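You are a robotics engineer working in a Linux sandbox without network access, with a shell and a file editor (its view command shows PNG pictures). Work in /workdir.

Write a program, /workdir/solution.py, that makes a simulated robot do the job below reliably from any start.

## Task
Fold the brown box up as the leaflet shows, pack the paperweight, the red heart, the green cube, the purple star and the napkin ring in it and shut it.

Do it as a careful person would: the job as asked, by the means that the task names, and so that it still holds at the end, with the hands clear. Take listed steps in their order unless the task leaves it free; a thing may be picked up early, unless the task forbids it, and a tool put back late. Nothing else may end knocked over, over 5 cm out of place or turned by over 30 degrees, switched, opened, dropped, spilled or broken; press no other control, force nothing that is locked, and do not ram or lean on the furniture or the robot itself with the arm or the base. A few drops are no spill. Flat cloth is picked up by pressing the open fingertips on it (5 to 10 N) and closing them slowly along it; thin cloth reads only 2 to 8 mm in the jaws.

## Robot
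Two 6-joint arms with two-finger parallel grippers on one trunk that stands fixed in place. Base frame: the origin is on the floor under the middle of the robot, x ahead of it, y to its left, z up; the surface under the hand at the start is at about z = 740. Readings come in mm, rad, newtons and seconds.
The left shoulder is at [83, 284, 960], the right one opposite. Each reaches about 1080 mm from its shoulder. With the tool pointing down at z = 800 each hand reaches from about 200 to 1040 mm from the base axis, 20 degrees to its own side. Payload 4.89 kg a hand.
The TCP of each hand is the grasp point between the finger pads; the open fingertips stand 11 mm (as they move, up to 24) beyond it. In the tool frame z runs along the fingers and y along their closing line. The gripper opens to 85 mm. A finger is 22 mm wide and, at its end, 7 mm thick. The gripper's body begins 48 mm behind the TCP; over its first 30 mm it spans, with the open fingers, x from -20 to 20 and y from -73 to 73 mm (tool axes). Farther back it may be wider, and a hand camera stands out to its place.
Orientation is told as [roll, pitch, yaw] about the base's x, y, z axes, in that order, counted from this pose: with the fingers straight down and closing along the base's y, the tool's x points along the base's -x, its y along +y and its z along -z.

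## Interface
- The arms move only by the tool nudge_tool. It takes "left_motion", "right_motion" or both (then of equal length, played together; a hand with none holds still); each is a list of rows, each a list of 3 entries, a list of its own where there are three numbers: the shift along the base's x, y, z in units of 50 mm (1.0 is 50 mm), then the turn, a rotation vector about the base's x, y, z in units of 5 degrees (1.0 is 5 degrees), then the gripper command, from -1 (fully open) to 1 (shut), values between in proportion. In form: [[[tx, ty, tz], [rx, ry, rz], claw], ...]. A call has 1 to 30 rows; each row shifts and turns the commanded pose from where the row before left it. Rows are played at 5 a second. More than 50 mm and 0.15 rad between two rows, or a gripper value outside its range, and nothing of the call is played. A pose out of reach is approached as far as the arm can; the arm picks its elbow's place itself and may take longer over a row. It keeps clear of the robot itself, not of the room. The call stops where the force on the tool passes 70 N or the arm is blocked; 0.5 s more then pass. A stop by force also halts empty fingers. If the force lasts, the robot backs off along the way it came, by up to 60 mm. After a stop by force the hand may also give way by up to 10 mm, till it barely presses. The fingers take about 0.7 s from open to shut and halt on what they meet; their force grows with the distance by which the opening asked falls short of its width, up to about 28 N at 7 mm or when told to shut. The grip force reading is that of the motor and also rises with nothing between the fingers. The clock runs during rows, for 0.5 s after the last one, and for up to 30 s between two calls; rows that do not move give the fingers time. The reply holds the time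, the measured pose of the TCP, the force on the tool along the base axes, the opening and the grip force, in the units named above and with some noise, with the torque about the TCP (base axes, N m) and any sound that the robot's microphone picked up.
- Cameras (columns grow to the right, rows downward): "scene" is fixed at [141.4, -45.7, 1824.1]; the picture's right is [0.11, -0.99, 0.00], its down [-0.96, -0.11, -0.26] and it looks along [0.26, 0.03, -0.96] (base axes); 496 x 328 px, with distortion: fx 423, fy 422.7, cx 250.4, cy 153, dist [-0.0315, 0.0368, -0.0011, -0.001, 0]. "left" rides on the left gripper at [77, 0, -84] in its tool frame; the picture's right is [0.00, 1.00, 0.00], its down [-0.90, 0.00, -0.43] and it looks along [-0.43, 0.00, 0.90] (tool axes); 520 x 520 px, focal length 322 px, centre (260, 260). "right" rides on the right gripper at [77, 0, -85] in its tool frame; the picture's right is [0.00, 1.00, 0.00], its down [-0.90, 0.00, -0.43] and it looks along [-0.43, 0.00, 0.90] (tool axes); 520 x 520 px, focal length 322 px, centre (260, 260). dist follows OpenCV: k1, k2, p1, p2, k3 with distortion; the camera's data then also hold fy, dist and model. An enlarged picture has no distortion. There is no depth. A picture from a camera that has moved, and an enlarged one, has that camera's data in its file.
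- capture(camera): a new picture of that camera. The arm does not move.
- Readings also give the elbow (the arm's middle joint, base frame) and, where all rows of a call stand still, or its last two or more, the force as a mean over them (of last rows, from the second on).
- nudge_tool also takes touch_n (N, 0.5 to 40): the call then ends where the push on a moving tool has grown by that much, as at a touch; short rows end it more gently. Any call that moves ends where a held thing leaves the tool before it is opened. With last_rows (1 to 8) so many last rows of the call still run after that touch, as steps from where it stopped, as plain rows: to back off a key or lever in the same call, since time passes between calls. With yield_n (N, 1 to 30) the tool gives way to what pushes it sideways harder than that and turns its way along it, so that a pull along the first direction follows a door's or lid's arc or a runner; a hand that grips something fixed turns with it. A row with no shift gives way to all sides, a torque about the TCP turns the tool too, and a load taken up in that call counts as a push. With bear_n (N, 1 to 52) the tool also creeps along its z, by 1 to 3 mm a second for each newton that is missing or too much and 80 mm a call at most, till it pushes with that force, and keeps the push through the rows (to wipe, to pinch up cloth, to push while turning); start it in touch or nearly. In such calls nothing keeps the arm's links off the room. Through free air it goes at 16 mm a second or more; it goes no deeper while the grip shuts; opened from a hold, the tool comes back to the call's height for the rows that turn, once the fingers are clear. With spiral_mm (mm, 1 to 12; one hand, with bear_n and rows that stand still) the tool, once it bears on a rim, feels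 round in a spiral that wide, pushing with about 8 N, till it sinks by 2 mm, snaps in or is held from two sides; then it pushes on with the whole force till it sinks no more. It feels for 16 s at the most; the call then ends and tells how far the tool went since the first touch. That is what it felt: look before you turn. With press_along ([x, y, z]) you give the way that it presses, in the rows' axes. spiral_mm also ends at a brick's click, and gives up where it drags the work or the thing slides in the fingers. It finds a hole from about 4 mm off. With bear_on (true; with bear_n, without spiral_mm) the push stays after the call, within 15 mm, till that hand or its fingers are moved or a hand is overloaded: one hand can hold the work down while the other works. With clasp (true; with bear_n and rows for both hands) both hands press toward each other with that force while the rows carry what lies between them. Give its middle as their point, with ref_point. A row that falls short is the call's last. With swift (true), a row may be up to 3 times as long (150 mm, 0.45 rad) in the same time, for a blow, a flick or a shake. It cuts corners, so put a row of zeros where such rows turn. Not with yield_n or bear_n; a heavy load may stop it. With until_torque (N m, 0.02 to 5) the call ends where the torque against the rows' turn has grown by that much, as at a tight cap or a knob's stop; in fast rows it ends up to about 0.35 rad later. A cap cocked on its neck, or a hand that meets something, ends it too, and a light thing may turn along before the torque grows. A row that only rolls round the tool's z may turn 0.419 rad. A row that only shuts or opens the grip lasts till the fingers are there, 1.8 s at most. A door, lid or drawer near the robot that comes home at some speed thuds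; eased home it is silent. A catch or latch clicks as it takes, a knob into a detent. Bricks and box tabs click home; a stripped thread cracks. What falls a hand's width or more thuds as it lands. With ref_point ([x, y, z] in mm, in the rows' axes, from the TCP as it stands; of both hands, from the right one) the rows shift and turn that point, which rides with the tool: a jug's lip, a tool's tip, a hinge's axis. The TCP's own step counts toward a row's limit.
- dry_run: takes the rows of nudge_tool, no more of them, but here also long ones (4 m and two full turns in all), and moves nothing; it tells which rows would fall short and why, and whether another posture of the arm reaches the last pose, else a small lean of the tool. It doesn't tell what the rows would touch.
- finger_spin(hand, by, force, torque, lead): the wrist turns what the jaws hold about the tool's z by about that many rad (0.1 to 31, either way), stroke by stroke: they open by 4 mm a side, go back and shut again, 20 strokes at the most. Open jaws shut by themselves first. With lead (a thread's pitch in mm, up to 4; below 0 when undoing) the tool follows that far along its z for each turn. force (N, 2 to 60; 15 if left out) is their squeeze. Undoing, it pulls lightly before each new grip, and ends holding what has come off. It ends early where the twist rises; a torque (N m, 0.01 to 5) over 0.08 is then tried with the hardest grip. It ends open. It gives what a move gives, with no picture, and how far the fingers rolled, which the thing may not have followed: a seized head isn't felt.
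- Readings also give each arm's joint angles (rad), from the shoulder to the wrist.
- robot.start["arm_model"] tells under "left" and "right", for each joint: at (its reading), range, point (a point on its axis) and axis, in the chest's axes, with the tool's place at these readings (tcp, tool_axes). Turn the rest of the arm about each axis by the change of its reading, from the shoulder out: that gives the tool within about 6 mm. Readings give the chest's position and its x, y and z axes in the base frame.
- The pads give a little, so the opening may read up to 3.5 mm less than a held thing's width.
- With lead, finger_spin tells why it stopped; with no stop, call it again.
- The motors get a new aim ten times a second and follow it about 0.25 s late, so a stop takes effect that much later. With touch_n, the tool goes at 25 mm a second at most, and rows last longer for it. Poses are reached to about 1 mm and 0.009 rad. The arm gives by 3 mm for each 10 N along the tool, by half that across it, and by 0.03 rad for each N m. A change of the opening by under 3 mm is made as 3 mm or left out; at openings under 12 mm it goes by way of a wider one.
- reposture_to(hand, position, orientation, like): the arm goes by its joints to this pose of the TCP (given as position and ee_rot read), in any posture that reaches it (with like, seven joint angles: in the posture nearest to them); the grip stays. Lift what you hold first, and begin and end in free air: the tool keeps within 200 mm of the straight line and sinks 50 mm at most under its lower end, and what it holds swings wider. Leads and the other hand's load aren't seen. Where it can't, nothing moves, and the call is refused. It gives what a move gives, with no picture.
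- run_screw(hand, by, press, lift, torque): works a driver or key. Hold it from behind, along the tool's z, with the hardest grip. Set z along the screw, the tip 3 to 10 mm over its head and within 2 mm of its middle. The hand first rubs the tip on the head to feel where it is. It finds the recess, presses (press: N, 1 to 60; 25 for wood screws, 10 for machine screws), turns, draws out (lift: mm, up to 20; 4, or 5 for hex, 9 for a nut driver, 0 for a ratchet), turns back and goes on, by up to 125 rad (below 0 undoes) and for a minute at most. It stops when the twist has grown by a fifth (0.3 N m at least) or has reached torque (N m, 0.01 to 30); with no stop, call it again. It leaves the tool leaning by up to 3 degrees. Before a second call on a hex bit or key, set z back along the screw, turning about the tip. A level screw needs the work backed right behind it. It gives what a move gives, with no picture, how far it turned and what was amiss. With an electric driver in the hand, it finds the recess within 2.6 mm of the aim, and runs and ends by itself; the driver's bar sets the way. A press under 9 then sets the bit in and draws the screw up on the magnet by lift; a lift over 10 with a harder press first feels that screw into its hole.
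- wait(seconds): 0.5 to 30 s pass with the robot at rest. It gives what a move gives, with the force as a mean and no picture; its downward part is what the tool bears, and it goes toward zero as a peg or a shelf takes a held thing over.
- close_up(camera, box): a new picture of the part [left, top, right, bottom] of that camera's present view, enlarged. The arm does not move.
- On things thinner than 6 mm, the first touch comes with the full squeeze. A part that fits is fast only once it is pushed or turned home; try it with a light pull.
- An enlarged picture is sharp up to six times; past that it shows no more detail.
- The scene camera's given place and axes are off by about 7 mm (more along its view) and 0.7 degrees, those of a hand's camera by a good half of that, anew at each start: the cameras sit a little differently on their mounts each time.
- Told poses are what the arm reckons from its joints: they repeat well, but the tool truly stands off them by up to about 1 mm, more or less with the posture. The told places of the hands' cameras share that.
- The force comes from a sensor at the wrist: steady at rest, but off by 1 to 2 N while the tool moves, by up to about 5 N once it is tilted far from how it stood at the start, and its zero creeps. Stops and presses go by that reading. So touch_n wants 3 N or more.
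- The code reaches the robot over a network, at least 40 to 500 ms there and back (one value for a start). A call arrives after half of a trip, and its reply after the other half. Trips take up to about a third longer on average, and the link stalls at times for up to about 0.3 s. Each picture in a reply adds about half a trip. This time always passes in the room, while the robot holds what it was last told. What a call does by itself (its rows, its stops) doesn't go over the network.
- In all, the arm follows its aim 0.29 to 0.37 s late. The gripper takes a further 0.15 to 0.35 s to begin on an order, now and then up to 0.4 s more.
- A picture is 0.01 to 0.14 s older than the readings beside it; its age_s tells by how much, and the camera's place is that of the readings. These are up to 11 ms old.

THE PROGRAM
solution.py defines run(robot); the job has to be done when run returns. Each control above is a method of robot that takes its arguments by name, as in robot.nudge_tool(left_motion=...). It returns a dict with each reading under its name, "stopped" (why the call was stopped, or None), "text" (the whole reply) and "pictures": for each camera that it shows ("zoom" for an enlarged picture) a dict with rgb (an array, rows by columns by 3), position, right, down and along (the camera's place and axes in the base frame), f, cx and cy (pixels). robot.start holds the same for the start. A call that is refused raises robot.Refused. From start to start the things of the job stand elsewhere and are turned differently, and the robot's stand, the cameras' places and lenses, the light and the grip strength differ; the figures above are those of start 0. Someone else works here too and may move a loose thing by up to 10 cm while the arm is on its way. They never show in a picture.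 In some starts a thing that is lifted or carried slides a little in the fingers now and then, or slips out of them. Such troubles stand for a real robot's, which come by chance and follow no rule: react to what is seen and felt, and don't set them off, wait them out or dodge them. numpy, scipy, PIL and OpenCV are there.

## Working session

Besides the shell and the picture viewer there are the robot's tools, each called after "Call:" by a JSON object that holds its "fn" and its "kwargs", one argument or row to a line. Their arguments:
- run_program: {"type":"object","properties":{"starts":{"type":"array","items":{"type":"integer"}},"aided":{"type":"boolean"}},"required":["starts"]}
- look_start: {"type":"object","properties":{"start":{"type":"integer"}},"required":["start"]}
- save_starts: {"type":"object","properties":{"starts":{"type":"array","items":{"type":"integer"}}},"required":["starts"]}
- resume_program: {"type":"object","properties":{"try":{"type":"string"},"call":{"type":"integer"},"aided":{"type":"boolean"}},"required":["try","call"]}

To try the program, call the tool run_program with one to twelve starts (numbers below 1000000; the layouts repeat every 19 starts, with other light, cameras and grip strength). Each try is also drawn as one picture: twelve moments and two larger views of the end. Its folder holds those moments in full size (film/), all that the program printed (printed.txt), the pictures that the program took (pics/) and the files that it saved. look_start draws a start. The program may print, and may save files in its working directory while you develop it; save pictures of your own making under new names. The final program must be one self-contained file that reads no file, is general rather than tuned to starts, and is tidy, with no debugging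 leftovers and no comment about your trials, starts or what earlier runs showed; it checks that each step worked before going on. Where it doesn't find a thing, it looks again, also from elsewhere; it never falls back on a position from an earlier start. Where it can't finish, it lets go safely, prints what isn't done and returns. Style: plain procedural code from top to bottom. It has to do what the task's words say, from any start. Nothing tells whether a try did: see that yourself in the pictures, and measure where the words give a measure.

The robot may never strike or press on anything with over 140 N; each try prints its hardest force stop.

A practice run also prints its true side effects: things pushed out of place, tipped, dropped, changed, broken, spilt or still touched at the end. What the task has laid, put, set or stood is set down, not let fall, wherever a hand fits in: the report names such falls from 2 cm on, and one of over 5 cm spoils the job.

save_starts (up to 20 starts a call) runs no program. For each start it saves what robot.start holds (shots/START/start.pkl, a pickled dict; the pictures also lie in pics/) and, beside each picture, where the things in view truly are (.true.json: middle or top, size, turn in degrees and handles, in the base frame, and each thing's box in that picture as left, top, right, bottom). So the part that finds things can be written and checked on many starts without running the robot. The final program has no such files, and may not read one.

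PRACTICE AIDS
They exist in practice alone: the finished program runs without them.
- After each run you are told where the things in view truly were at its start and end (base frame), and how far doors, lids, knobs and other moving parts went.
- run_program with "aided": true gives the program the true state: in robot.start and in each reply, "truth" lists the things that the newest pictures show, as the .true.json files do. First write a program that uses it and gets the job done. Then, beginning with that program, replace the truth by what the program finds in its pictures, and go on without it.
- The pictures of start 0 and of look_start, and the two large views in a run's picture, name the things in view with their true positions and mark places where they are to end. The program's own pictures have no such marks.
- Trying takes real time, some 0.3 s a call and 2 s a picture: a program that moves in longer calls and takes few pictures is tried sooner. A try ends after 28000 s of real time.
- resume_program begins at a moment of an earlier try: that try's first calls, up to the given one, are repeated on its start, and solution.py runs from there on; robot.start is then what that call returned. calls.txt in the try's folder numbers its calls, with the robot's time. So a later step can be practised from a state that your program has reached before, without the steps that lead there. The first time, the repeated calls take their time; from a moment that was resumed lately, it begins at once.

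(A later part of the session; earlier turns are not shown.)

```bash
cd /workdir; cat src/f_pack.py src/g_shut.py src/z_run.py dev/build.py dev/dbg.py
```

```text
# ---------------------------------------------------------------- packing

def colour_mask(pic, low, high):
    grey = S['tones'][pic['hand']][2:]
    rgb = cv2.GaussianBlur(pic['rgb'].astype(np.float32), (0, 0), 0.8) * grey.mean() / grey
    hsv = cv2.cvtColor(np.float32(rgb / 255), cv2.COLOR_RGB2HSV)
    return np.float32(((hsv[..., 0] - low) % 360 < high - low) & (hsv[..., 1] > 0.33) & (hsv[..., 2] > 0.07))


def level_grid(middle, half, cell):
    span = np.arange(-half, half + 1) * cell
    return middle + np.stack([*np.meshgrid(span, span), np.zeros((len(span),) * 2)], axis=-1)


def match_outline(pic, mask, name, near):
    """Lays a thing's outline over its colour near this point of its top. Its glossy sides count for less."""
    _, height, corners = THINGS[name]
    half = 50
    grid = level_grid(near, half + 25, 1)
    seen = np.nan_to_num(sample(mask, project(pic, grid)))
    eye = camera(pic)[0] - near
    foot = eye[:2] * height / (eye[2] + height)
    best = (-np.inf,)
    for angle in range(0, 360, 4):
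        shape = np.array(corners) @ turn(UP, angle)[:2, :2].T + half
        layers = [cv2.fillPoly(np.zeros((2 * half + 1,) * 2, np.float32), [np.int32((shape + f * foot) * 16)], 1, shift=4)
                  for f in np.linspace(0, 1, 5)]
        top, body = layers[0], np.max(layers, axis=0)
        band, rim = top - cv2.erode(top, np.ones((7, 7))), cv2.dilate(body, np.ones((13, 13))) - body
        _, score, _, (i, j) = cv2.minMaxLoc(cv2.matchTemplate(seen, 0.6 * band + 0.4 * body - rim, cv2.TM_CCORR))
        if score > best[0]:
            best = (score, np.s_[j:j + 2 * half + 1, i:i + 2 * half + 1], top, band, rim)
    _, window, top, band, rim = best
    points = grid[window][top > 0] * (1, 1, 0) + UP * TABLE
    share = seen[window][band > 0].mean() - seen[window][rim > 0].mean()
    return {'middle': points.mean(axis=0), 'points': points, 'share': share}


def sight(pic, name):
    """Where the picture shows a thing: its middle, the points it covers and what share of its outline shows."""
    hues, height, _ = THINGS[name]
    mask = colour_mask(pic, *hues)
    grid = level_grid(vec(*pic['position'][:2], TABLE + 6 + height), 300, 2)
    seen = np.uint8(sample(mask, project(pic, grid)) > 0.5)
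    count, labels, stats, _ = cv2.connectedComponentsWithStats(cv2.dilate(seen, np.ones((7, 7))))
    blobs = [grid[(labels == i) & (seen > 0)] for i in range(1, count) if 12 < stats[i, 2:4].max() < 50]
    blobs = [blob for blob in sorted(blobs, key=len)[-3:] if len(blob) > 25]
    sights = [match_outline(pic, mask, name, (blob.min(axis=0) + blob.max(axis=0)) / 2) for blob in blobs]
    return max(sights, key=lambda found: found['share'], default=None)


def scan_for(name):
    """Looks over the table from high up till this thing shows, and notes where the others are too."""
    for x, y in ((420, 200), (540, 260), (400, 0), (380, 380), (450, -220)):
        travel('left', (vec(x, y, 1216), DOWN_TOOL, 85, 1))
        pic = picture('left')
        seen = {other: sight(pic, other) for other in THINGS}
        seen = {other: found['middle'] for other, found in seen.items() if found and found['share'] > 0.4}
        S['places'].update(seen)
        if name in seen:
            return
    raise Failed(f'the {name} was not found')


def inspect(name):
    """Looks at a thing from close by, and from other sides where glare or the like hides part of it."""
    sights = []
    for side, height in ((150, 100), (80, 100), (220, 100), (150, 200), (100, 80), (190, 80)):
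        if name not in S['places'] or (side > 200 and not sights):
            scan_for(name)
        travel('left', at(in_box_frame(S['places'][name]) + UP * height, tool(turn(UP, side) @ U), 85), 80)
        seen = sight(picture('left'), name)
        if seen and seen['share'] > 0.3:
            centred = np.linalg.norm(seen['middle'] - S['places'][name]) < 40
            S['places'][name] = seen['middle']
            sights.append(seen)
            if centred and seen['share'] > 0.65:
                return seen
    if not sights:
        raise Failed(f'the {name} was not recognised')
    return max(sights[-3:], key=lambda found: found['share'])


def room(middle, closing, width, obstacles):
    """How far the two fingers, at this opening, stay from the nearest of these (point, radius) pairs."""
    fingers = [middle + sign * closing * (width / 2 + 5) for sign in (-1, 1)]
    return min([np.inf] + [np.linalg.norm((finger - point)[:2]) - radius - 12 for finger in fingers for point, radius in obstacles])


def choose_grip(name, seen):
    """The narrowest grip on a thing that leaves the fingers room: its middle, camera side and width."""
    middle = in_box_frame(seen['middle'])
    points = in_box_frame(seen['points']) - middle
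    obstacles = [(in_box_frame(place), 27) for other, place in S['places'].items() if other != name]
    obstacles += [(vec(u, v, 0), 45) for u in np.linspace(-65, 65, 7) for v in np.linspace(-70, 70, 7)]
    grips = []
    for angle in range(60, 240, 2):
        side = turn(UP, angle) @ U
        closing = np.cross(UP, side)
        between = (points @ closing)[np.abs(points @ side) <= 11]
        centre, width = middle + closing * (between.max() + between.min()) / 2, np.ptp(between)
        cost = width + abs(angle - 150) / 50 - 3 * min(room(centre, closing, width + 20, obstacles), 0)
        grips.append((cost, centre, side, width))
    return min(grips, key=lambda grip: grip[0])[1:]


def pick_up(name, seen, must_see):
    """Grips a thing low down, unless a last look shows that it has moved. Tells whether it is in the jaws."""
    centre, side, width = choose_grip(name, seen)
    axes, opening = tool(side), width + (20 if seen['share'] > 0.65 else 32)
    travel('left', at(centre + UP * 50, axes, opening), 50)
    again = sight(picture('left'), name)
    if again and again['share'] > 0.55:
        S['places'][name] = again['middle']
        if np.linalg.norm(again['middle'] - seen['middle']) > 6:
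            return False
    elif must_see:
        return False
    if go('left', at(centre + UP * 13, axes, opening, rows=8), touch_n=5) or not feel('left', -UP * 16):
        return False
    growth = np.linalg.norm(tip_offset(axes, width) - tip_offset(axes, opening))
    go('left', shifted('left', UP * (growth + 2), 2), STILL)
    go('left', (None, None, width - 12, 6), (None, None, 0, 2), STILL)
    if not holding():
        jaws('left', opening)
    return holding()


def choose_slot(name, width):
    """The first slot that has room for the thing and the fingers, or else the one with the most."""
    obstacles = [(point, 0) for points in S['packed'].values() for point in points]
    radius = np.linalg.norm(THINGS[name][2], axis=1).mean()

    def spare(slot):
        middle, closing = vec(*slot[0], 0), np.cross(UP, slot[1])
        gaps = [np.linalg.norm(middle - point) - radius for point, _ in obstacles]
        return min(0, room(middle, closing, width + 10, obstacles), *gaps)

    return max(SLOTS, key=spare)


def holding():
    return S['opening']['left'] == 0 and S['reply']['left_width'] > 15


def set_in_box(name):
    """Carries the held thing over the front wall, lowers it till it rests and lets go."""
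    width = S['reply']['left_width']
    place, side = choose_slot(name, width)

    def over_slot(height, rows):
        return at(vec(*place, height), tool(side), width)[0], tool(side), None, rows

    for _ in range(5):
        lift = max(80 - tip('left')[2], 10)
        stop = go('left', shifted('left', UP * 10, 3), shifted('left', UP * lift, 4), over_slot(80, 14), STILL, carrying=True)
        if not stop and holding():
            go('left', over_slot(14, 14), touch_n=4, carrying=True)
            stop = holding() and feel('left', -UP * 22, carrying=True)
        S['places'][name] = vec(*pose('left')[0][:2], TABLE)
        if not holding():
            return
        if stop and 'left the tool' not in stop:
            if tip('left')[2] < 34:
                jaws('left', min(width + 10, 85))
                return
            look_at_box('left', 20, 200, opening=0)
    raise Failed(f'the {name} could not be lowered into the box')


def pack(name):
    for attempt in range(8):
        seen = inspect(name)
        u, v, _ = in_box_frame(seen['middle'])
        if abs(u) < 78 and -84 < v < 74:
            S['packed'][name] = in_box_frame(seen['points'][::20])
            return
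        if pick_up(name, seen, must_see=attempt % 2 == 0):
            set_in_box(name)
            look_at_box('left', 20, 240)
    raise Failed(f'the {name} could not be packed')


def pack_things():
    park('right', 220)
    for name in THINGS:
        pack(name)


# ---------------------------------------------------------------- shutting the lid

def on_lid(back, slope, lean, along=75, off=0, opening=85, rows=3):
    """The way point with the front fingertip on the lid's outside, at these angles of back wall and lid."""
    hinge = swung(vec(0, -91.5, HALF), -V, UP, 53.2, back, 0)
    return at(swung(hinge, -V, UP, along, slope, HALF + off), tool(-U, lean, -V), opening, UP, rows)


def astride(slope, rows=3):
    """The way point with the rear fingertip behind the top of the back wall and the front one on the lid."""
    return at(vec(0, -91, 48), tool(-U, 185 - slope, -V), 85, -V, rows)


def before_front(v, z, rows=1):
    return at(vec(0, v, z), tool(-V, 60, V), 0, rows=rows)


def swing_lid_over():
    """The right hand swings the lid over the tray, while the left one keeps the box from sliding away."""
    back, slope = S['box']['back'], S['box']['back'] + S['box']['lid']
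    travel('left', at(vec(0, 160, 110), tool(-U, 20, V), 0), 240)
    go('left', before_front(160, 110), before_front(125, 40), before_front(99 if slope < 140 else 125, 40, 4))
    if slope < 55:
        travel('right', on_lid(back, slope, 60, 225, 50, 0), 220)
        way = [on_lid(back, slope, 60, 125, 45, 0), on_lid(back + 12, slope + 15, 60, 125, 12, 0)]
    else:
        travel('right', on_lid(back, slope, min(185 - slope, 60), 100, 90), 240)
        way = [on_lid(back, slope, min(185 - slope, 60), 90, 10)]
    way += [on_lid(*step) for step in ((60, 72, 60, 100), (80, 100, 60), (90, 120, 55)) if step[1] > slope + 5]
    way += [astride(step) for step in (135, 143, 151) if step > slope + 5]
    if go('right', *way, astride(max(slope, 159)), touch_n=18):
        raise Failed('the lid met something on its way')


def on_flap(slope, bend, along, rows=2):
    """The way point with the left fingertips on the flap's outside, at this slope of the lid and bend of the flap."""
    hinge = swung(vec(0, -91.5, 54.5), -V, UP, 173, slope, 0)
    return before_front(*swung(hinge, -V, UP, along, slope + bend, HALF + 2)[1:], rows)


def tuck_flap_in(deeper):
    """The left hand bends the flap in till it is behind the front wall, and the right one presses the lid home."""
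    slope = np.clip(S['box']['back'] + S['box']['lid'], 158, 165)
    dbg('159')
    go('left', before_front(135, 45), before_front(135, 135), *[on_flap(slope, bend, 33 - bend / 50) for bend in np.linspace(10, 103 + deeper, 9)], STILL); dbg('flap')
    jammed = move(left=[on_flap(164.5, 104 + deeper, 31, 5), on_flap(168, 100 + deeper, 22, 4)], right=[astride(166, 5), astride(170, 4)], touch_n=18); dbg('170')
    go('left', before_front(110, 84, 3), before_front(160, 110), at(vec(0, 160, 110), tool(-U, 20, V), 0)); dbg('off')
    if not jammed and not go('right', astride(176, 6), touch_n=18):
        dbg('176')
        go('right', astride(181, 6), STILL); dbg('181')
        wait(5)
    go('right', shifted('right', vec(0, -5, 10), 3), shifted('right', vec(0, -70, 110)))
    park('right', 240)


def fit_lid(pics, box):
    """The angles of back wall, lid and flap with which the box best covers the card in the pictures."""
    states = [(back, lid, flap) for back in range(30, 81, 10) for lid in range(2, 93, 6) for flap in (25, 55)]
    states += [(88, lid, flap) for lid in range(92, 58, -3) for flap in (90, 55)]
    for _ in range(2):
        guesses = [dict(box, back=back, lid=lid, flap=flap) for back, lid, flap in states]
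        box = max(guesses, key=lambda guess: sum(card_covered(pic, guess) for pic in pics))
        box = fit_box(pics, box, ['back', 'lid', 'flap'] if box['back'] < 88 else [])
    return box


def look_at_lid():
    """Measures from the front and from behind how far back wall and lid are shut."""
    pics = []
    for hand, v in (('left', 90), ('right', -110)):
        travel(hand, at(vec(-40, v, 300), tool(-U), 85), 240)
        pics.append(picture(hand))
        park(hand, 240)
    S['box'] = fit_lid(pics, S['box'])
    dbg_lid(pics, [S['box']])
    if not matches_well(S['box']):
        raise Failed('the lid was not recognised')


def shut_lid():
    """Leaflet step 8."""
    look_at_box('left', -20, 280, loose=['back', 'lid'])
    for deeper in (0, 3, 6):
        swing_lid_over()
        tuck_flap_in(deeper)
        wait(5)
        look_at_lid()
        if S['box']['back'] + S['box']['lid'] > 176:
            return
    raise Failed('the lid did not stay shut')


# ---------------------------------------------------------------- the job

def begin(robot):
    S.update(robot=robot, reply=robot.start, clicks=0, tones={}, places={}, packed={})
    S['aim'] = {hand: pose(hand) for hand in ARM_FOOT}
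    S['opening'] = {hand: 85 for hand in ARM_FOOT}
    S['mount'] = {hand: np.zeros(6) for hand in ARM_FOOT}
    S['box'] = dict.fromkeys([*PANELS, 'x', 'y', 'yaw'], 0.0)


def let_go(hand):
    """Sets down what a hand holds, opens it and takes it up and away."""
    S['aim'][hand] = pose(hand)
    width = S['reply'][hand + '_width']
    if S['opening'][hand] == 0 and width > 15:
        feel(hand, -UP * max(tip(hand)[2], 2))
    if S['opening'][hand] == 0 and width > 1:
        jaws(hand, min(width + 14, 85))
    go(hand, (S['aim'][hand][0] - S['aim'][hand][1][:, 2] * 60, None, None, 6))
    park(hand, 240)


STEPS = ['survey', 'fold_sides', 'fold_ears', 'raise_front_wall', 'roll_inner_wall', 'lock_inner_wall', 'fold_back_wall', 'fold_wings_and_flap', 'set_tray_down', 'pack_things', 'shut_lid']
"""build.py steps(comma list or a:b) [try:state] [x=extra.py] [only=a,b] [looks=0] [stops=0]"""
import sys,glob,pickle,re
src=''.join(open(f).read() for f in sorted(glob.glob('/workdir/src/*.py')))
cfg=dict(call=0,state=None,only=[],looks=1,stops=1); extra=''
steps=re.search(r'STEPS = (\[.*?\])',src,re.S); steps=eval(steps.group(1)) if steps else []
a=sys.argv[1]
if ':' in a:
    i,j=a.split(':'); cfg['steps']=steps[steps.index(i) if i else 0:steps.index(j)+1 if j else None]
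else: cfg['steps']=a.split(',')
for a in sys.argv[2:]:
    if a.startswith('x='): extra=open('/workdir/dev/'+a[2:]).read()
    elif a.startswith('only='): cfg['only']=a[5:].split(',')
    elif '=' in a: k,v=a.split('='); cfg[k]=int(v)
    else:
        t,s=a.split(':'); d=glob.glob(f'/workdir/runs/{t}*')[0]; n,st=pickle.load(open(f'{d}/state_{s}.pkl','rb'))
        cfg['call']=n; cfg['state']=pickle.dumps(st); print('resume',d.split('/')[-1],'call',n)
open('/workdir/solution.py','w').write(src+'\nCFG = '+repr(cfg)+'\n'+open('/workdir/dev/dbg.py').read()+'\n'+extra)
compile(open('/workdir/solution.py').read(),'s','exec')


# ================= practice only
import pickle, traceback, sys, types
D = {'n': CFG['call'], 'T': {}, 'k': 0}
def fmt(v): return '(' + ' '.join('%.1f' % x for x in v) + ')'
def wrap_robot(robot):
    ns = types.SimpleNamespace(start=robot.start, Refused=robot.Refused)
    def mk(name):
        def f(**kw):
            r = getattr(robot, name)(**kw); D['n'] += 1
            if 'truth' in r:
                D['last'] = r['truth']
                for t in r['truth']: D['T'][t['name']] = t
            for l in r.get('text', '').splitlines():
                if 'heard' in l and 'click, click' not in l: print('   #%d' % D['n'], l[:80])
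            if r.get('stopped') and 'as much as' not in r['stopped'] and CFG['stops']: print('   #%d' % D['n'], r['stopped'][:62])
            return r
        return f
    for name in ('nudge_tool', 'capture', 'wait', 'close_up', 'dry_run', 'reposture_to'): setattr(ns, name, mk(name))
    return ns
ABB = {'left side': 'FS', 'right side': 'NS', 'left wing': 'FWg', 'right wing': 'NWg'}
def tru():
    if 'last' not in D: return ''
    a = {t['name'][10:]: t['now'] for t in D['last'] if 'moves' in t}
    b = D['T'].get('brown box')
    s = 'true %d %d %d t%s ' % (b['centre'][0], b['centre'][1], b['yaw'] % 360 - 180, b['tilt']) if b else ''
    return s + ' '.join('%s=%.0f' % (''.join(x[0] for x in k.split()).upper(), v) for k, v in sorted(a.items()) if abs(v) > 1.5 and (not CFG['only'] or any(o in k for o in CFG['only'])))
def ang(tag=''):
    S['robot'].capture(camera='right'); print('  ', tag, tru())
def save_look(im, tag=''):
    im = im.copy(); cv2.putText(im, tag, (4, 16), 0, 0.55, (0, 255, 255), 2); D['k'] += 1; cv2.imwrite('look_%03d.png' % D['k'], im)
def draw(pic, box):
    im = pic['rgb'][..., ::-1].copy(); _, _, px, n = outline(pic, box)
    if len(px):
        for p, s in zip(px, find_edges(pic, px, n, 3)): cv2.circle(im, (int(p[0] * 16), int(p[1] * 16)), 14, (0, 255, 0) if abs(s) < 1.5 else (0, 0, 255), -1, cv2.LINE_AA, 4)
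    return im
def scene(tag='', size=420, c=(0, -60, 30)):
    if 'sc' not in D: D['sc'] = S['robot'].capture(camera='scene')['pictures']['scene']
    sc = D['sc']; d = box_origin() + box_axes() @ c - sc['position']; z = d @ sc['along']
    q = vec(sc['cx'] + sc['f'] * (d @ sc['right']) / z, sc['cy'] + sc['f'] * (d @ sc['down']) / z); k = size / 2 * sc['f'] / z
    b = [max(0, q[0] - 1.5 * k), max(0, q[1] - k), min(496, q[0] + 1.5 * k), min(328, q[1] + k)]
    save_look(S['robot'].close_up(camera='scene', box=[int(x) for x in b])['pictures']['zoom']['rgb'][..., ::-1], tag)
def cam(hand, tag=''): save_look(S['robot'].capture(camera=hand)['pictures'][hand]['rgb'][..., ::-1], tag)
_picture = picture
def picture(hand):
    D['pic'] = _picture(hand); return D['pic']
_look = look_at_box
def look_at_box(hand, *a, **kw):
    try: _look(hand, *a, **kw)
    finally:
        b = S['box']; save_look(draw(D['pic'], b), '#%d' % D['n'])
        if CFG['looks'] or b['share'] < 0.68: print('  look %d %s %.1f %.1f %.1f' % (D['k'], hand[0], b['x'], b['y'], b['yaw']), *['%s=%.0f' % (k, b[k]) for k in kw.get('loose', ())], 'q %.2f/%d' % (b['share'], b['points']), '|', tru())
_hook = hook_up
def hook_up(hand, crease, out, *a, **kw):
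    n = D['n']; r = _hook(hand, crease, out, *a, **kw)
    if not r or D['n'] - n > 16: print('  hook', r, '#%d..%d' % (n, D['n']), fmt(tip(hand, out)), fmt(force(hand)))
    return r
_sight = sight
def sight(pic, name):
    r = _sight(pic, name)
    if pic['position'][2] < 1250:
        t = D['T'].get(name)
        if CFG['looks'] > 1 or not r or r['share'] < 0.65: print('  sight', name[-5:], 'none' if r is None else '%s %.2f' % (fmt(r['middle'][:2] - (t['centre'][:2] if t else 0)), r['share']))
        im = pic['rgb'][..., ::-1].copy(); c = project(pic, r['middle'] if r else S['places'][name]); c = np.clip(c, 80, 440).astype(int)
        im = cv2.resize(im[c[1] - 80:c[1] + 80, c[0] - 80:c[0] + 80], None, fx=2, fy=2)
        if r:
            m = np.zeros((320, 320), np.uint8); q = np.clip(np.int32((project(pic, r['points'] + UP * (6 + THINGS[name][1])) - c + 80) * 2), 0, 319); m[q[:, 1], q[:, 0]] = 1
            cv2.drawContours(im, cv2.findContours(cv2.morphologyEx(m, cv2.MORPH_CLOSE, np.ones((5, 5))), 0, 1)[0], -1, (0, 255, 255), 1)
            cv2.putText(im, '%.2f' % r['share'], (4, 20), 0, 0.7, (0, 0, 0), 2)
        D['s'] = D.get('s', 0) + 1; cv2.imwrite('sight_%03d.png' % D['s'], im)
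    return r
_grip = choose_grip
def choose_grip(name, seen):
    r = _grip(name, seen); D['grip'] = r; return r
_set = set_in_box
def set_in_box(name):
    w = S['reply']['left_width']; n = D['n']
    try: _set(name)
    finally:
        if abs(D['grip'][2] - w) > 3 or CFG['looks'] or not 4 < tip('left')[2] < 11: print('  %s planned %.1f got %.1f calls %d..%d tip %s' % (name, D['grip'][2], w, n, D['n'], fmt(tip('left'))))
SHOW = {'fold_sides': ['x', 'y', 'yaw'], 'fold_ears': ['x', 'y', 'yaw', 'far side', 'near side'], 'roll_inner_wall': ['front'], 'fold_wings_and_flap': ['floor'], 'set_tray_down': ['far wing', 'near wing', 'flap'], 'pack_things': ['back']}
def run(robot):
    if 'left_position' not in robot.start: robot.start.update(robot.wait(seconds=0.5)); D['n'] += 1
    begin(wrap_robot(robot))
    if CFG['state']: S.update(pickle.loads(CFG['state']))
    try:
        for name in CFG['steps']:
            pickle.dump((D['n'], {k: v for k, v in S.items() if k not in ('robot', 'reply')}), open('state_%s.pkl' % name, 'wb'))
            print('==', name[:16], '#%d' % D['n'], *['%s=%.0f' % (k, S['box'][k]) for k in SHOW.get(name, ())])
            globals()[name]()
        pickle.dump((D['n'], {k: v for k, v in S.items() if k not in ('robot', 'reply')}), open('state_end.pkl', 'wb'))
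        print('== end #%d t=%.0f' % (D['n'], S['reply']['time']))
    except Exception:
        print(' < '.join(l.strip()[20:] for l in traceback.format_exc().splitlines()[::-1] if 'File' in l), traceback.format_exc().splitlines()[-1]); print('#%d' % D['n'], {h: (fmt(tip(h)), fmt(force(h))) for h in ARM_FOOT}); scene('failed')
def dbg(tag):
    if CFG['looks'] > 1: S['robot'].capture(camera='right'); print('  ', tag, fmt(force('left')), fmt(force('right')), tru())
def dbg_lid(pics, fits):
    for p in pics: save_look(draw(p, S['box']), '#%d' % D['n'])
    print('  lid fits', ['%.0f/%.0f/%.0f:%d,%.2f' % (b['back'], b['lid'], b['flap'], b['points'], b['share']) for b in fits], 'front %.2f' % S['box']['shares']['front'], tru())
```

```bash
cd /workdir; ls runs | tail -20; ls runs/047_start24 | head -60; cat runs/047_start24/printed.txt
```

```text
040_start17
041_start17
042_start17
043_start17
044_start17
045_start0
045_start12
045_start4
045_start7
046_start10
046_start15
046_start18
046_start6
046_start9
047_start20
047_start21
047_start22
047_start24
047_start27
047_start30
calls.txt
film
film.png
look_001.png
look_002.png
look_003.png
look_004.png
look_005.png
look_006.png
look_007.png
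look_008.png
look_009.png
look_010.png
look_011.png
look_012.png
look_013.png
look_014.png
look_015.png
look_016.png
look_017.png
look_018.png
look_019.png
look_020.png
look_021.png
look_022.png
look_023.png
look_024.png
look_025.png
look_026.png
look_027.png
look_028.png
look_029.png
pics
printed.txt
sight_001.png
sight_002.png
sight_003.png
sight_004.png
sight_005.png
sight_006.png
sight_007.png
sight_008.png
sight_009.png
sight_010.png
sight_011.png
sight_012.png
sight_013.png
sight_014.png
sight_015.png
solution.py
state_end.pkl
state_fold_back_wall.pkl
state_fold_ears.pkl
state_fold_sides.pkl
state_fold_wings_and_flap.pkl
state_lock_inner_wall.pkl
state_pack_things.pkl
state_raise_front_wall.pkl
state_roll_inner_wall.pkl
state_set_tray_down.pkl
== survey #0
== fold_sides #17 x=495 y=-262 yaw=-25
== fold_ears #78 x=444 y=-261 yaw=1 far side=85 near side=82
== raise_front_wall #110
== roll_inner_wall #126 front=49
== lock_inner_wall #141
== fold_back_wall #160
== fold_wings_and_f #172 floor=35
== set_tray_down #228 far wing=90 near wing=89 flap=61
== pack_things #239 back=31
== shut_lid #327
  lid fits ['88/92/90:277,0.75'] front 1.00 true 451 -257 2 t0 
== end #350 t=815
```

View /workdir/runs/047_start24/film.png

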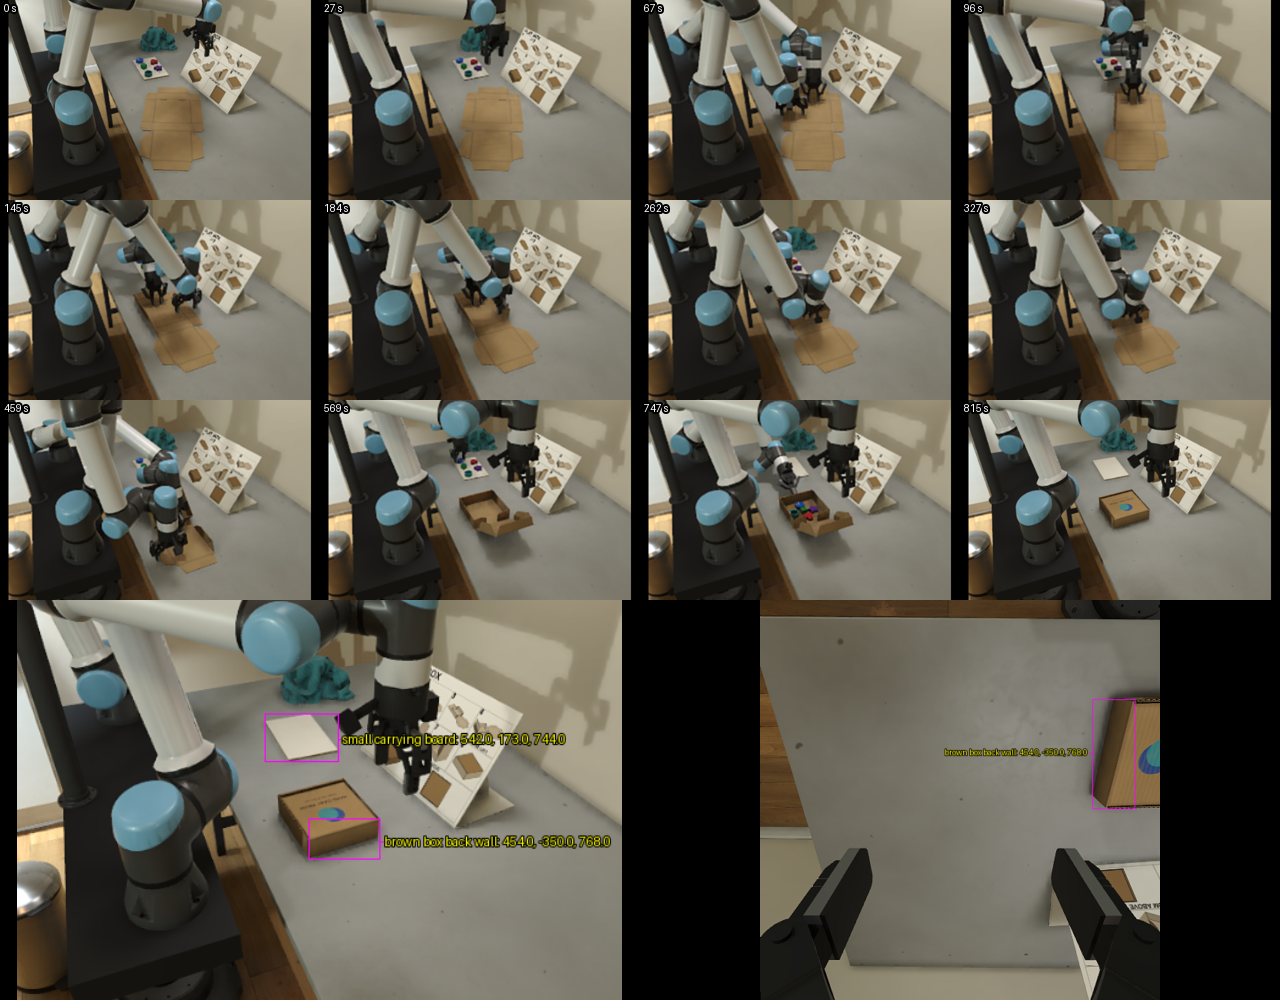

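```bash
cd /workdir; cat dev/vt.py; sed -n 138,162p runs/047_start24/calls.txt | cut -c1-200; ls shots | head -30; ls start0 start0/pics
```

```text
import sys,glob,json,time,pickle; sys.path.insert(0,'/workdir/dev')
for f in sorted(glob.glob('/workdir/src/*.py')): exec(open(f).read())
S['tones']={}; S['mount']={'left':np.zeros(6),'right':np.zeros(6)}
def load(f):
    d={k:(np.array(v) if isinstance(v,list) else v) for k,v in json.load(open(f[:-4]+'.json')).items()}
    d['rgb']=cv2.imread(f)[...,::-1].copy(); d['hand']='left' if 'left' in f else 'right'; d['card']=card_image(d); return d
def draw(pic,box,k=False):
    im=pic['rgb'][...,::-1].copy()
    if k: im=cv2.cvtColor(np.uint8(np.nan_to_num(pic['card']*175+80)),cv2.COLOR_GRAY2BGR)
    _,_,px,n=outline(pic,box)
    if len(px):
        sh=find_edges(pic,px,n,3)
        for p,s in zip(px,sh): cv2.circle(im,(int(p[0]*16),int(p[1]*16)),14,(0,255,0) if abs(s)<1.5 else (0,0,255),-1,cv2.LINE_AA,4)
    return im
def crop(pic,name,r):
    im = pic['rgb'][..., ::-1].copy(); c = project(pic, r['middle']+UP*20); c = np.clip(c, 70, 450).astype(int)
    im = cv2.resize(im[c[1] - 70:c[1] + 70, c[0] - 70:c[0] + 70], None, fx=2, fy=2)
    m = np.zeros((280, 280), np.uint8); q = np.clip(np.int32((project(pic, r['points'] + UP * (6 + THINGS[name][1])) - c + 70) * 2), 0, 279); m[q[:, 1], q[:, 0]] = 1
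    cv2.drawContours(im, cv2.findContours(cv2.morphologyEx(m, cv2.MORPH_CLOSE, np.ones((7, 7))), 0, 1)[0], -1, (0, 255, 255), 1)
    cv2.putText(im, '%.2f' % r['share'], (4, 24), 0, 0.9, (0, 0, 0), 2); return im
def flat(x=450,y=-150,yaw=0): return dict({k:0.0 for k in PANELS},x=x,y=y,yaw=yaw)
def sheet(ims,nc=4,size=400,f='/workdir/view/a.png'):
    ims=[cv2.resize(i,(size,size*i.shape[0]//i.shape[1]),interpolation=cv2.INTER_AREA) for i in ims]
    while len(ims)%nc: ims.append(ims[0]*0)
    cv2.imwrite(f,np.vstack([np.hstack(ims[i:i+nc]) for i in range(0,len(ims),nc)]))
def state(t,s): S.update(pickle.load(open(glob.glob(f'/workdir/runs/{t}*')[0]+f'/state_{s}.pkl','rb'))[1])
138 327.2 s nudge_tool
139 329.4 s nudge_tool
140 331.4 s nudge_tool
141 332.9 s nudge_tool
142 334.9 s nudge_tool
143 337.3 s nudge_tool
144 338.6 s nudge_tool
145 340.6 s nudge_tool
146 343.3 s nudge_tool
147 345.5 s nudge_tool
148 346.8 s nudge_tool
149 347.6 s nudge_tool
150 349.6 s nudge_tool
151 351.7 s nudge_tool
152 353.2 s wait
153 354.5 s nudge_tool
154 355.7 s nudge_tool
155 359.7 s nudge_tool
156 362.2 s nudge_tool
157 363.8 s nudge_tool
158 366.0 s nudge_tool
159 366.1 s capture
160 370.0 s nudge_tool
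161 373.1 s nudge_tool
162 373.1 s capture
0
1
10
11
12
13
14
15
16
17
18
2
3
4
5
6
7
8
9
start0:
pics

start0/pics:
000_left.json
000_left.png
000_right.json
000_right.png
000_scene.json
000_scene.png
```

```bash
cd /workdir; cat runs/047_start30/printed.txt; cat runs/046_start15/printed.txt; ls runs/047_start30/pics | tr '\n' ' '; cat dev/sights.py
```

```text
== survey #0
== fold_sides #17 x=441 y=-98 yaw=32
== fold_ears #77 x=447 y=-261 yaw=-0 far side=85 near side=85
== raise_front_wall #109
== roll_inner_wall #125 front=49
== lock_inner_wall #140
== fold_back_wall #164
== fold_wings_and_f #176 floor=35
== set_tray_down #232 far wing=90 near wing=91 flap=60
== pack_things #243 back=33
== shut_lid #336
  lid fits ['88/89/90:233,0.72'] front 0.98 true 449 -256 -1 t0 
== end #359 t=967
== survey #0
== fold_sides #17 x=429 y=-198 yaw=-33
== fold_ears #73 x=454 y=-260 yaw=2 far side=86 near side=84
== raise_front_wall #105
== roll_inner_wall #122 front=49
== lock_inner_wall #136
== fold_back_wall #159
== fold_wings_and_f #171 floor=35
== set_tray_down #227 far wing=90 near wing=149 flap=60
== pack_things #238 back=32
== shut_lid #331
  lid fits ['88/92/90:306,0.74'] front 0.98 true 456 -261 1 t0 
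== end #355 t=932
000_left.json 000_left.png 000_right.json 000_right.png 000_scene.json 000_scene.png 002_left.json 002_left.png 003_right.json 003_right.png 008_left.json 008_left.png 010_left.json 010_left.png 013_left.json 013_left.png 017_right.json 017_right.png 019_right.json 019_right.png 022_right.json 022_right.png 025_right.json 025_right.png 033_right.json 033_right.png 054_right.json 054_right.png 060_right.json 060_right.png 070_right.json 070_right.png 078_right.json 078_right.png 101_right.json 101_right.png 117_right.json 117_right.png 122_right.json 122_right.png 140_left.json 140_left.png 143_left.json 143_left.png 158_left.json 158_left.png 200_left.json 200_left.png 204_right.json 204_right.png 215_right.json 215_right.png 223_right.json 223_right.png 239_right.json 239_right.png 255_right.json 255_right.png 273_right.json 273_right.png 278_right.json 278_right.png 288_right.json 288_right.png 291_left.json 291_left.png 293_left.json 293_left.png 295_left.json 295_left.png 307_left.json 307_left.png 309_left.json 309_left.png 311_left.json 311_left.png 313_left.json 313_left.png 325_left.json 325_left.png 327_left.json 327_left.png 330_left.json 330_left.png 332_left.json 332_left.png 343_left.json 343_left.png 346_left.json 346_left.png 348_left.json 348_left.png 350_left.json 350_left.png 353_left.json 353_left.png 355_left.json 355_left.png 367_left.json 367_left.png 369_left.json 369_left.png 371_left.json 371_left.png 373_left.json 373_left.png 385_left.json 385_left.png 387_left.json 387_left.png 389_left.json 389_left.png 407_left.json 407_left.png 410_right.json 410_right.png import sys,glob,cv2,numpy as np
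ims=[]
for t in sys.argv[1].split(','):
    for d in glob.glob('/workdir/runs/%s*'%t):
        fs=sorted(glob.glob(d+'/sight_*.png'))
        if len(sys.argv)>2: fs=[fs[i-1] for i in eval(sys.argv[2]) if i<=len(fs)]
        ims+=[cv2.resize(cv2.imread(f),(176,176),interpolation=cv2.INTER_AREA) for f in fs]
nc=8
while len(ims)%nc: ims.append(ims[0]*0)
cv2.imwrite('/workdir/view/s.png',np.vstack([np.hstack(ims[i:i+nc]) for i in range(0,len(ims),nc)]))
```

```bash
cd /workdir; python3 - <<'E'
import cv2,glob,numpy as np
fs=[f for f in sorted(glob.glob('runs/047_start30/pics/*_left.png')) if int(f.split('/')[-1][:3]) in (291,293,311,327,330,332,346,348,350,353,355,369)]
ims=[]
for f in fs:
    im=cv2.resize(cv2.imread(f),(260,260),interpolation=cv2.INTER_AREA); cv2.putText(im,f.split('/')[-1][:3],(4,18),0,0.6,(0,0,255),2); ims.append(im)
while len(ims)%4: ims.append(ims[0]*0)
cv2.imwrite('view/a.png',np.vstack([np.hstack(ims[i:i+4]) for i in range(0,len(ims),4)]))
E
```

```text
(no output)
```

View /workdir/view/a.png

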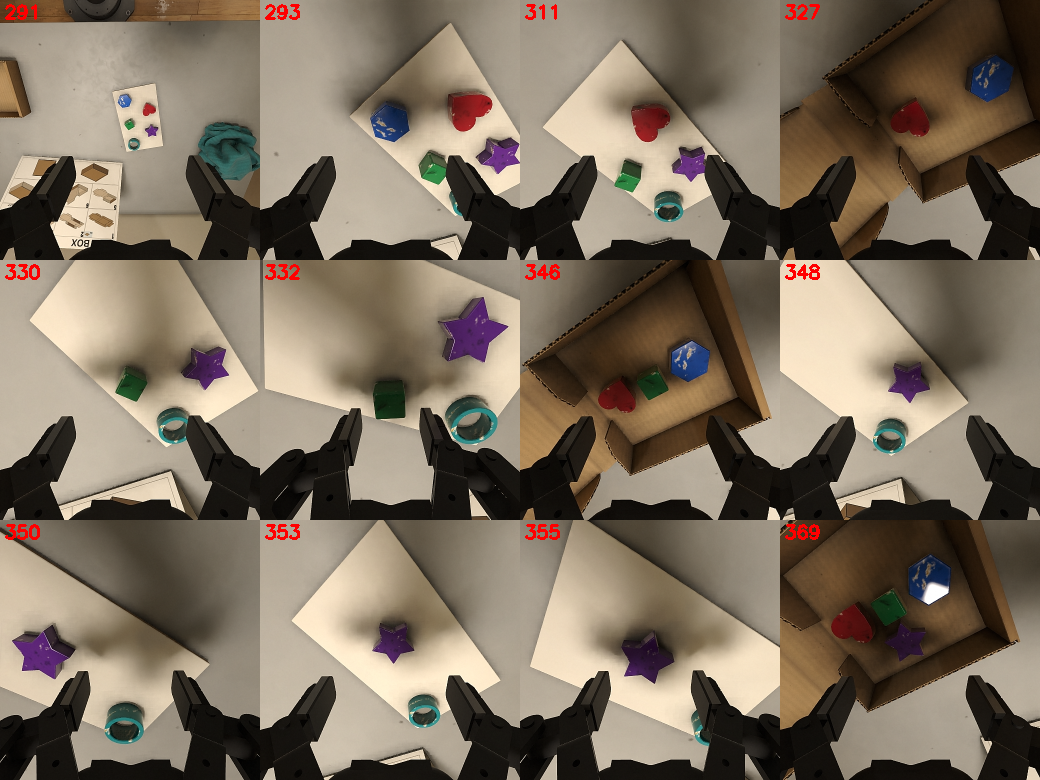

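```bash
cd /workdir; for d in runs/04[567]_*; do echo -n "$d "; awk '/== lock_inner/{a=substr($3,2)} /== fold_back/{b=substr($3,2)} /== fold_sides/{c=substr($3,2)} /== fold_ears/{d=substr($3,2)} /== raise_front/{e=substr($3,2)} /== roll_inner/{f=substr($3,2)}  /== fold_wings/{g=substr($3,2)} /== set_tray/{h=substr($3,2)} END{print "sides",d-c,"ears",e-d,"front",f-e,"lock",b-a,"back",g-b,"wings",h-g}' $d/printed.txt; done; grep -h -v '^==' runs/047*/printed.txt | cut -c1-150
```

```text
runs/045_start0 sides 56 ears 32 front 17 lock 23 back 12 wings -171
runs/045_start12 sides 57 ears 32 front 17 lock 19 back 12 wings -167
runs/045_start4 sides 56 ears 32 front 17 lock 23 back 12 wings 55
runs/045_start7 sides 57 ears 32 front 17 lock 23 back 12 wings 55
runs/046_start10 sides 61 ears 32 front 17 lock 23 back 12 wings -175
runs/046_start15 sides 56 ears 32 front 17 lock 23 back 12 wings 56
runs/046_start18 sides 61 ears 31 front 17 lock 23 back 12 wings -175
runs/046_start6 sides 59 ears 32 front 17 lock 18 back 12 wings -169
runs/046_start9 sides 60 ears 31 front 17 lock 23 back 12 wings 55
runs/047_start20 sides 57 ears 32 front 16 lock 19 back 12 wings 55
runs/047_start21 sides 56 ears 32 front 16 lock 24 back 12 wings 57
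runs/047_start22 sides 57 ears 32 front 16 lock 24 back 12 wings 55
runs/047_start24 sides 61 ears 32 front 16 lock 19 back 12 wings 56
runs/047_start27 sides 58 ears 32 front 16 lock 24 back 12 wings 56
runs/047_start30 sides 60 ears 32 front 16 lock 24 back 12 wings 56
  lid fits ['88/92/90:305,0.77'] front 0.94 true 451 -254 2 t0 
  lid fits ['88/92/90:319,0.81'] front 1.02 true 451 -257 1 t0 
  lid fits ['88/92/90:266,0.71'] front 1.00 true 455 -260 3 t0 
  lid fits ['88/92/90:277,0.75'] front 1.00 true 451 -257 2 t0 
  lid fits ['88/92/90:278,0.68'] front 0.68 true 452 -262 1 t0 
  lid fits ['88/89/90:233,0.72'] front 0.98 true 449 -256 -1 t0 
```

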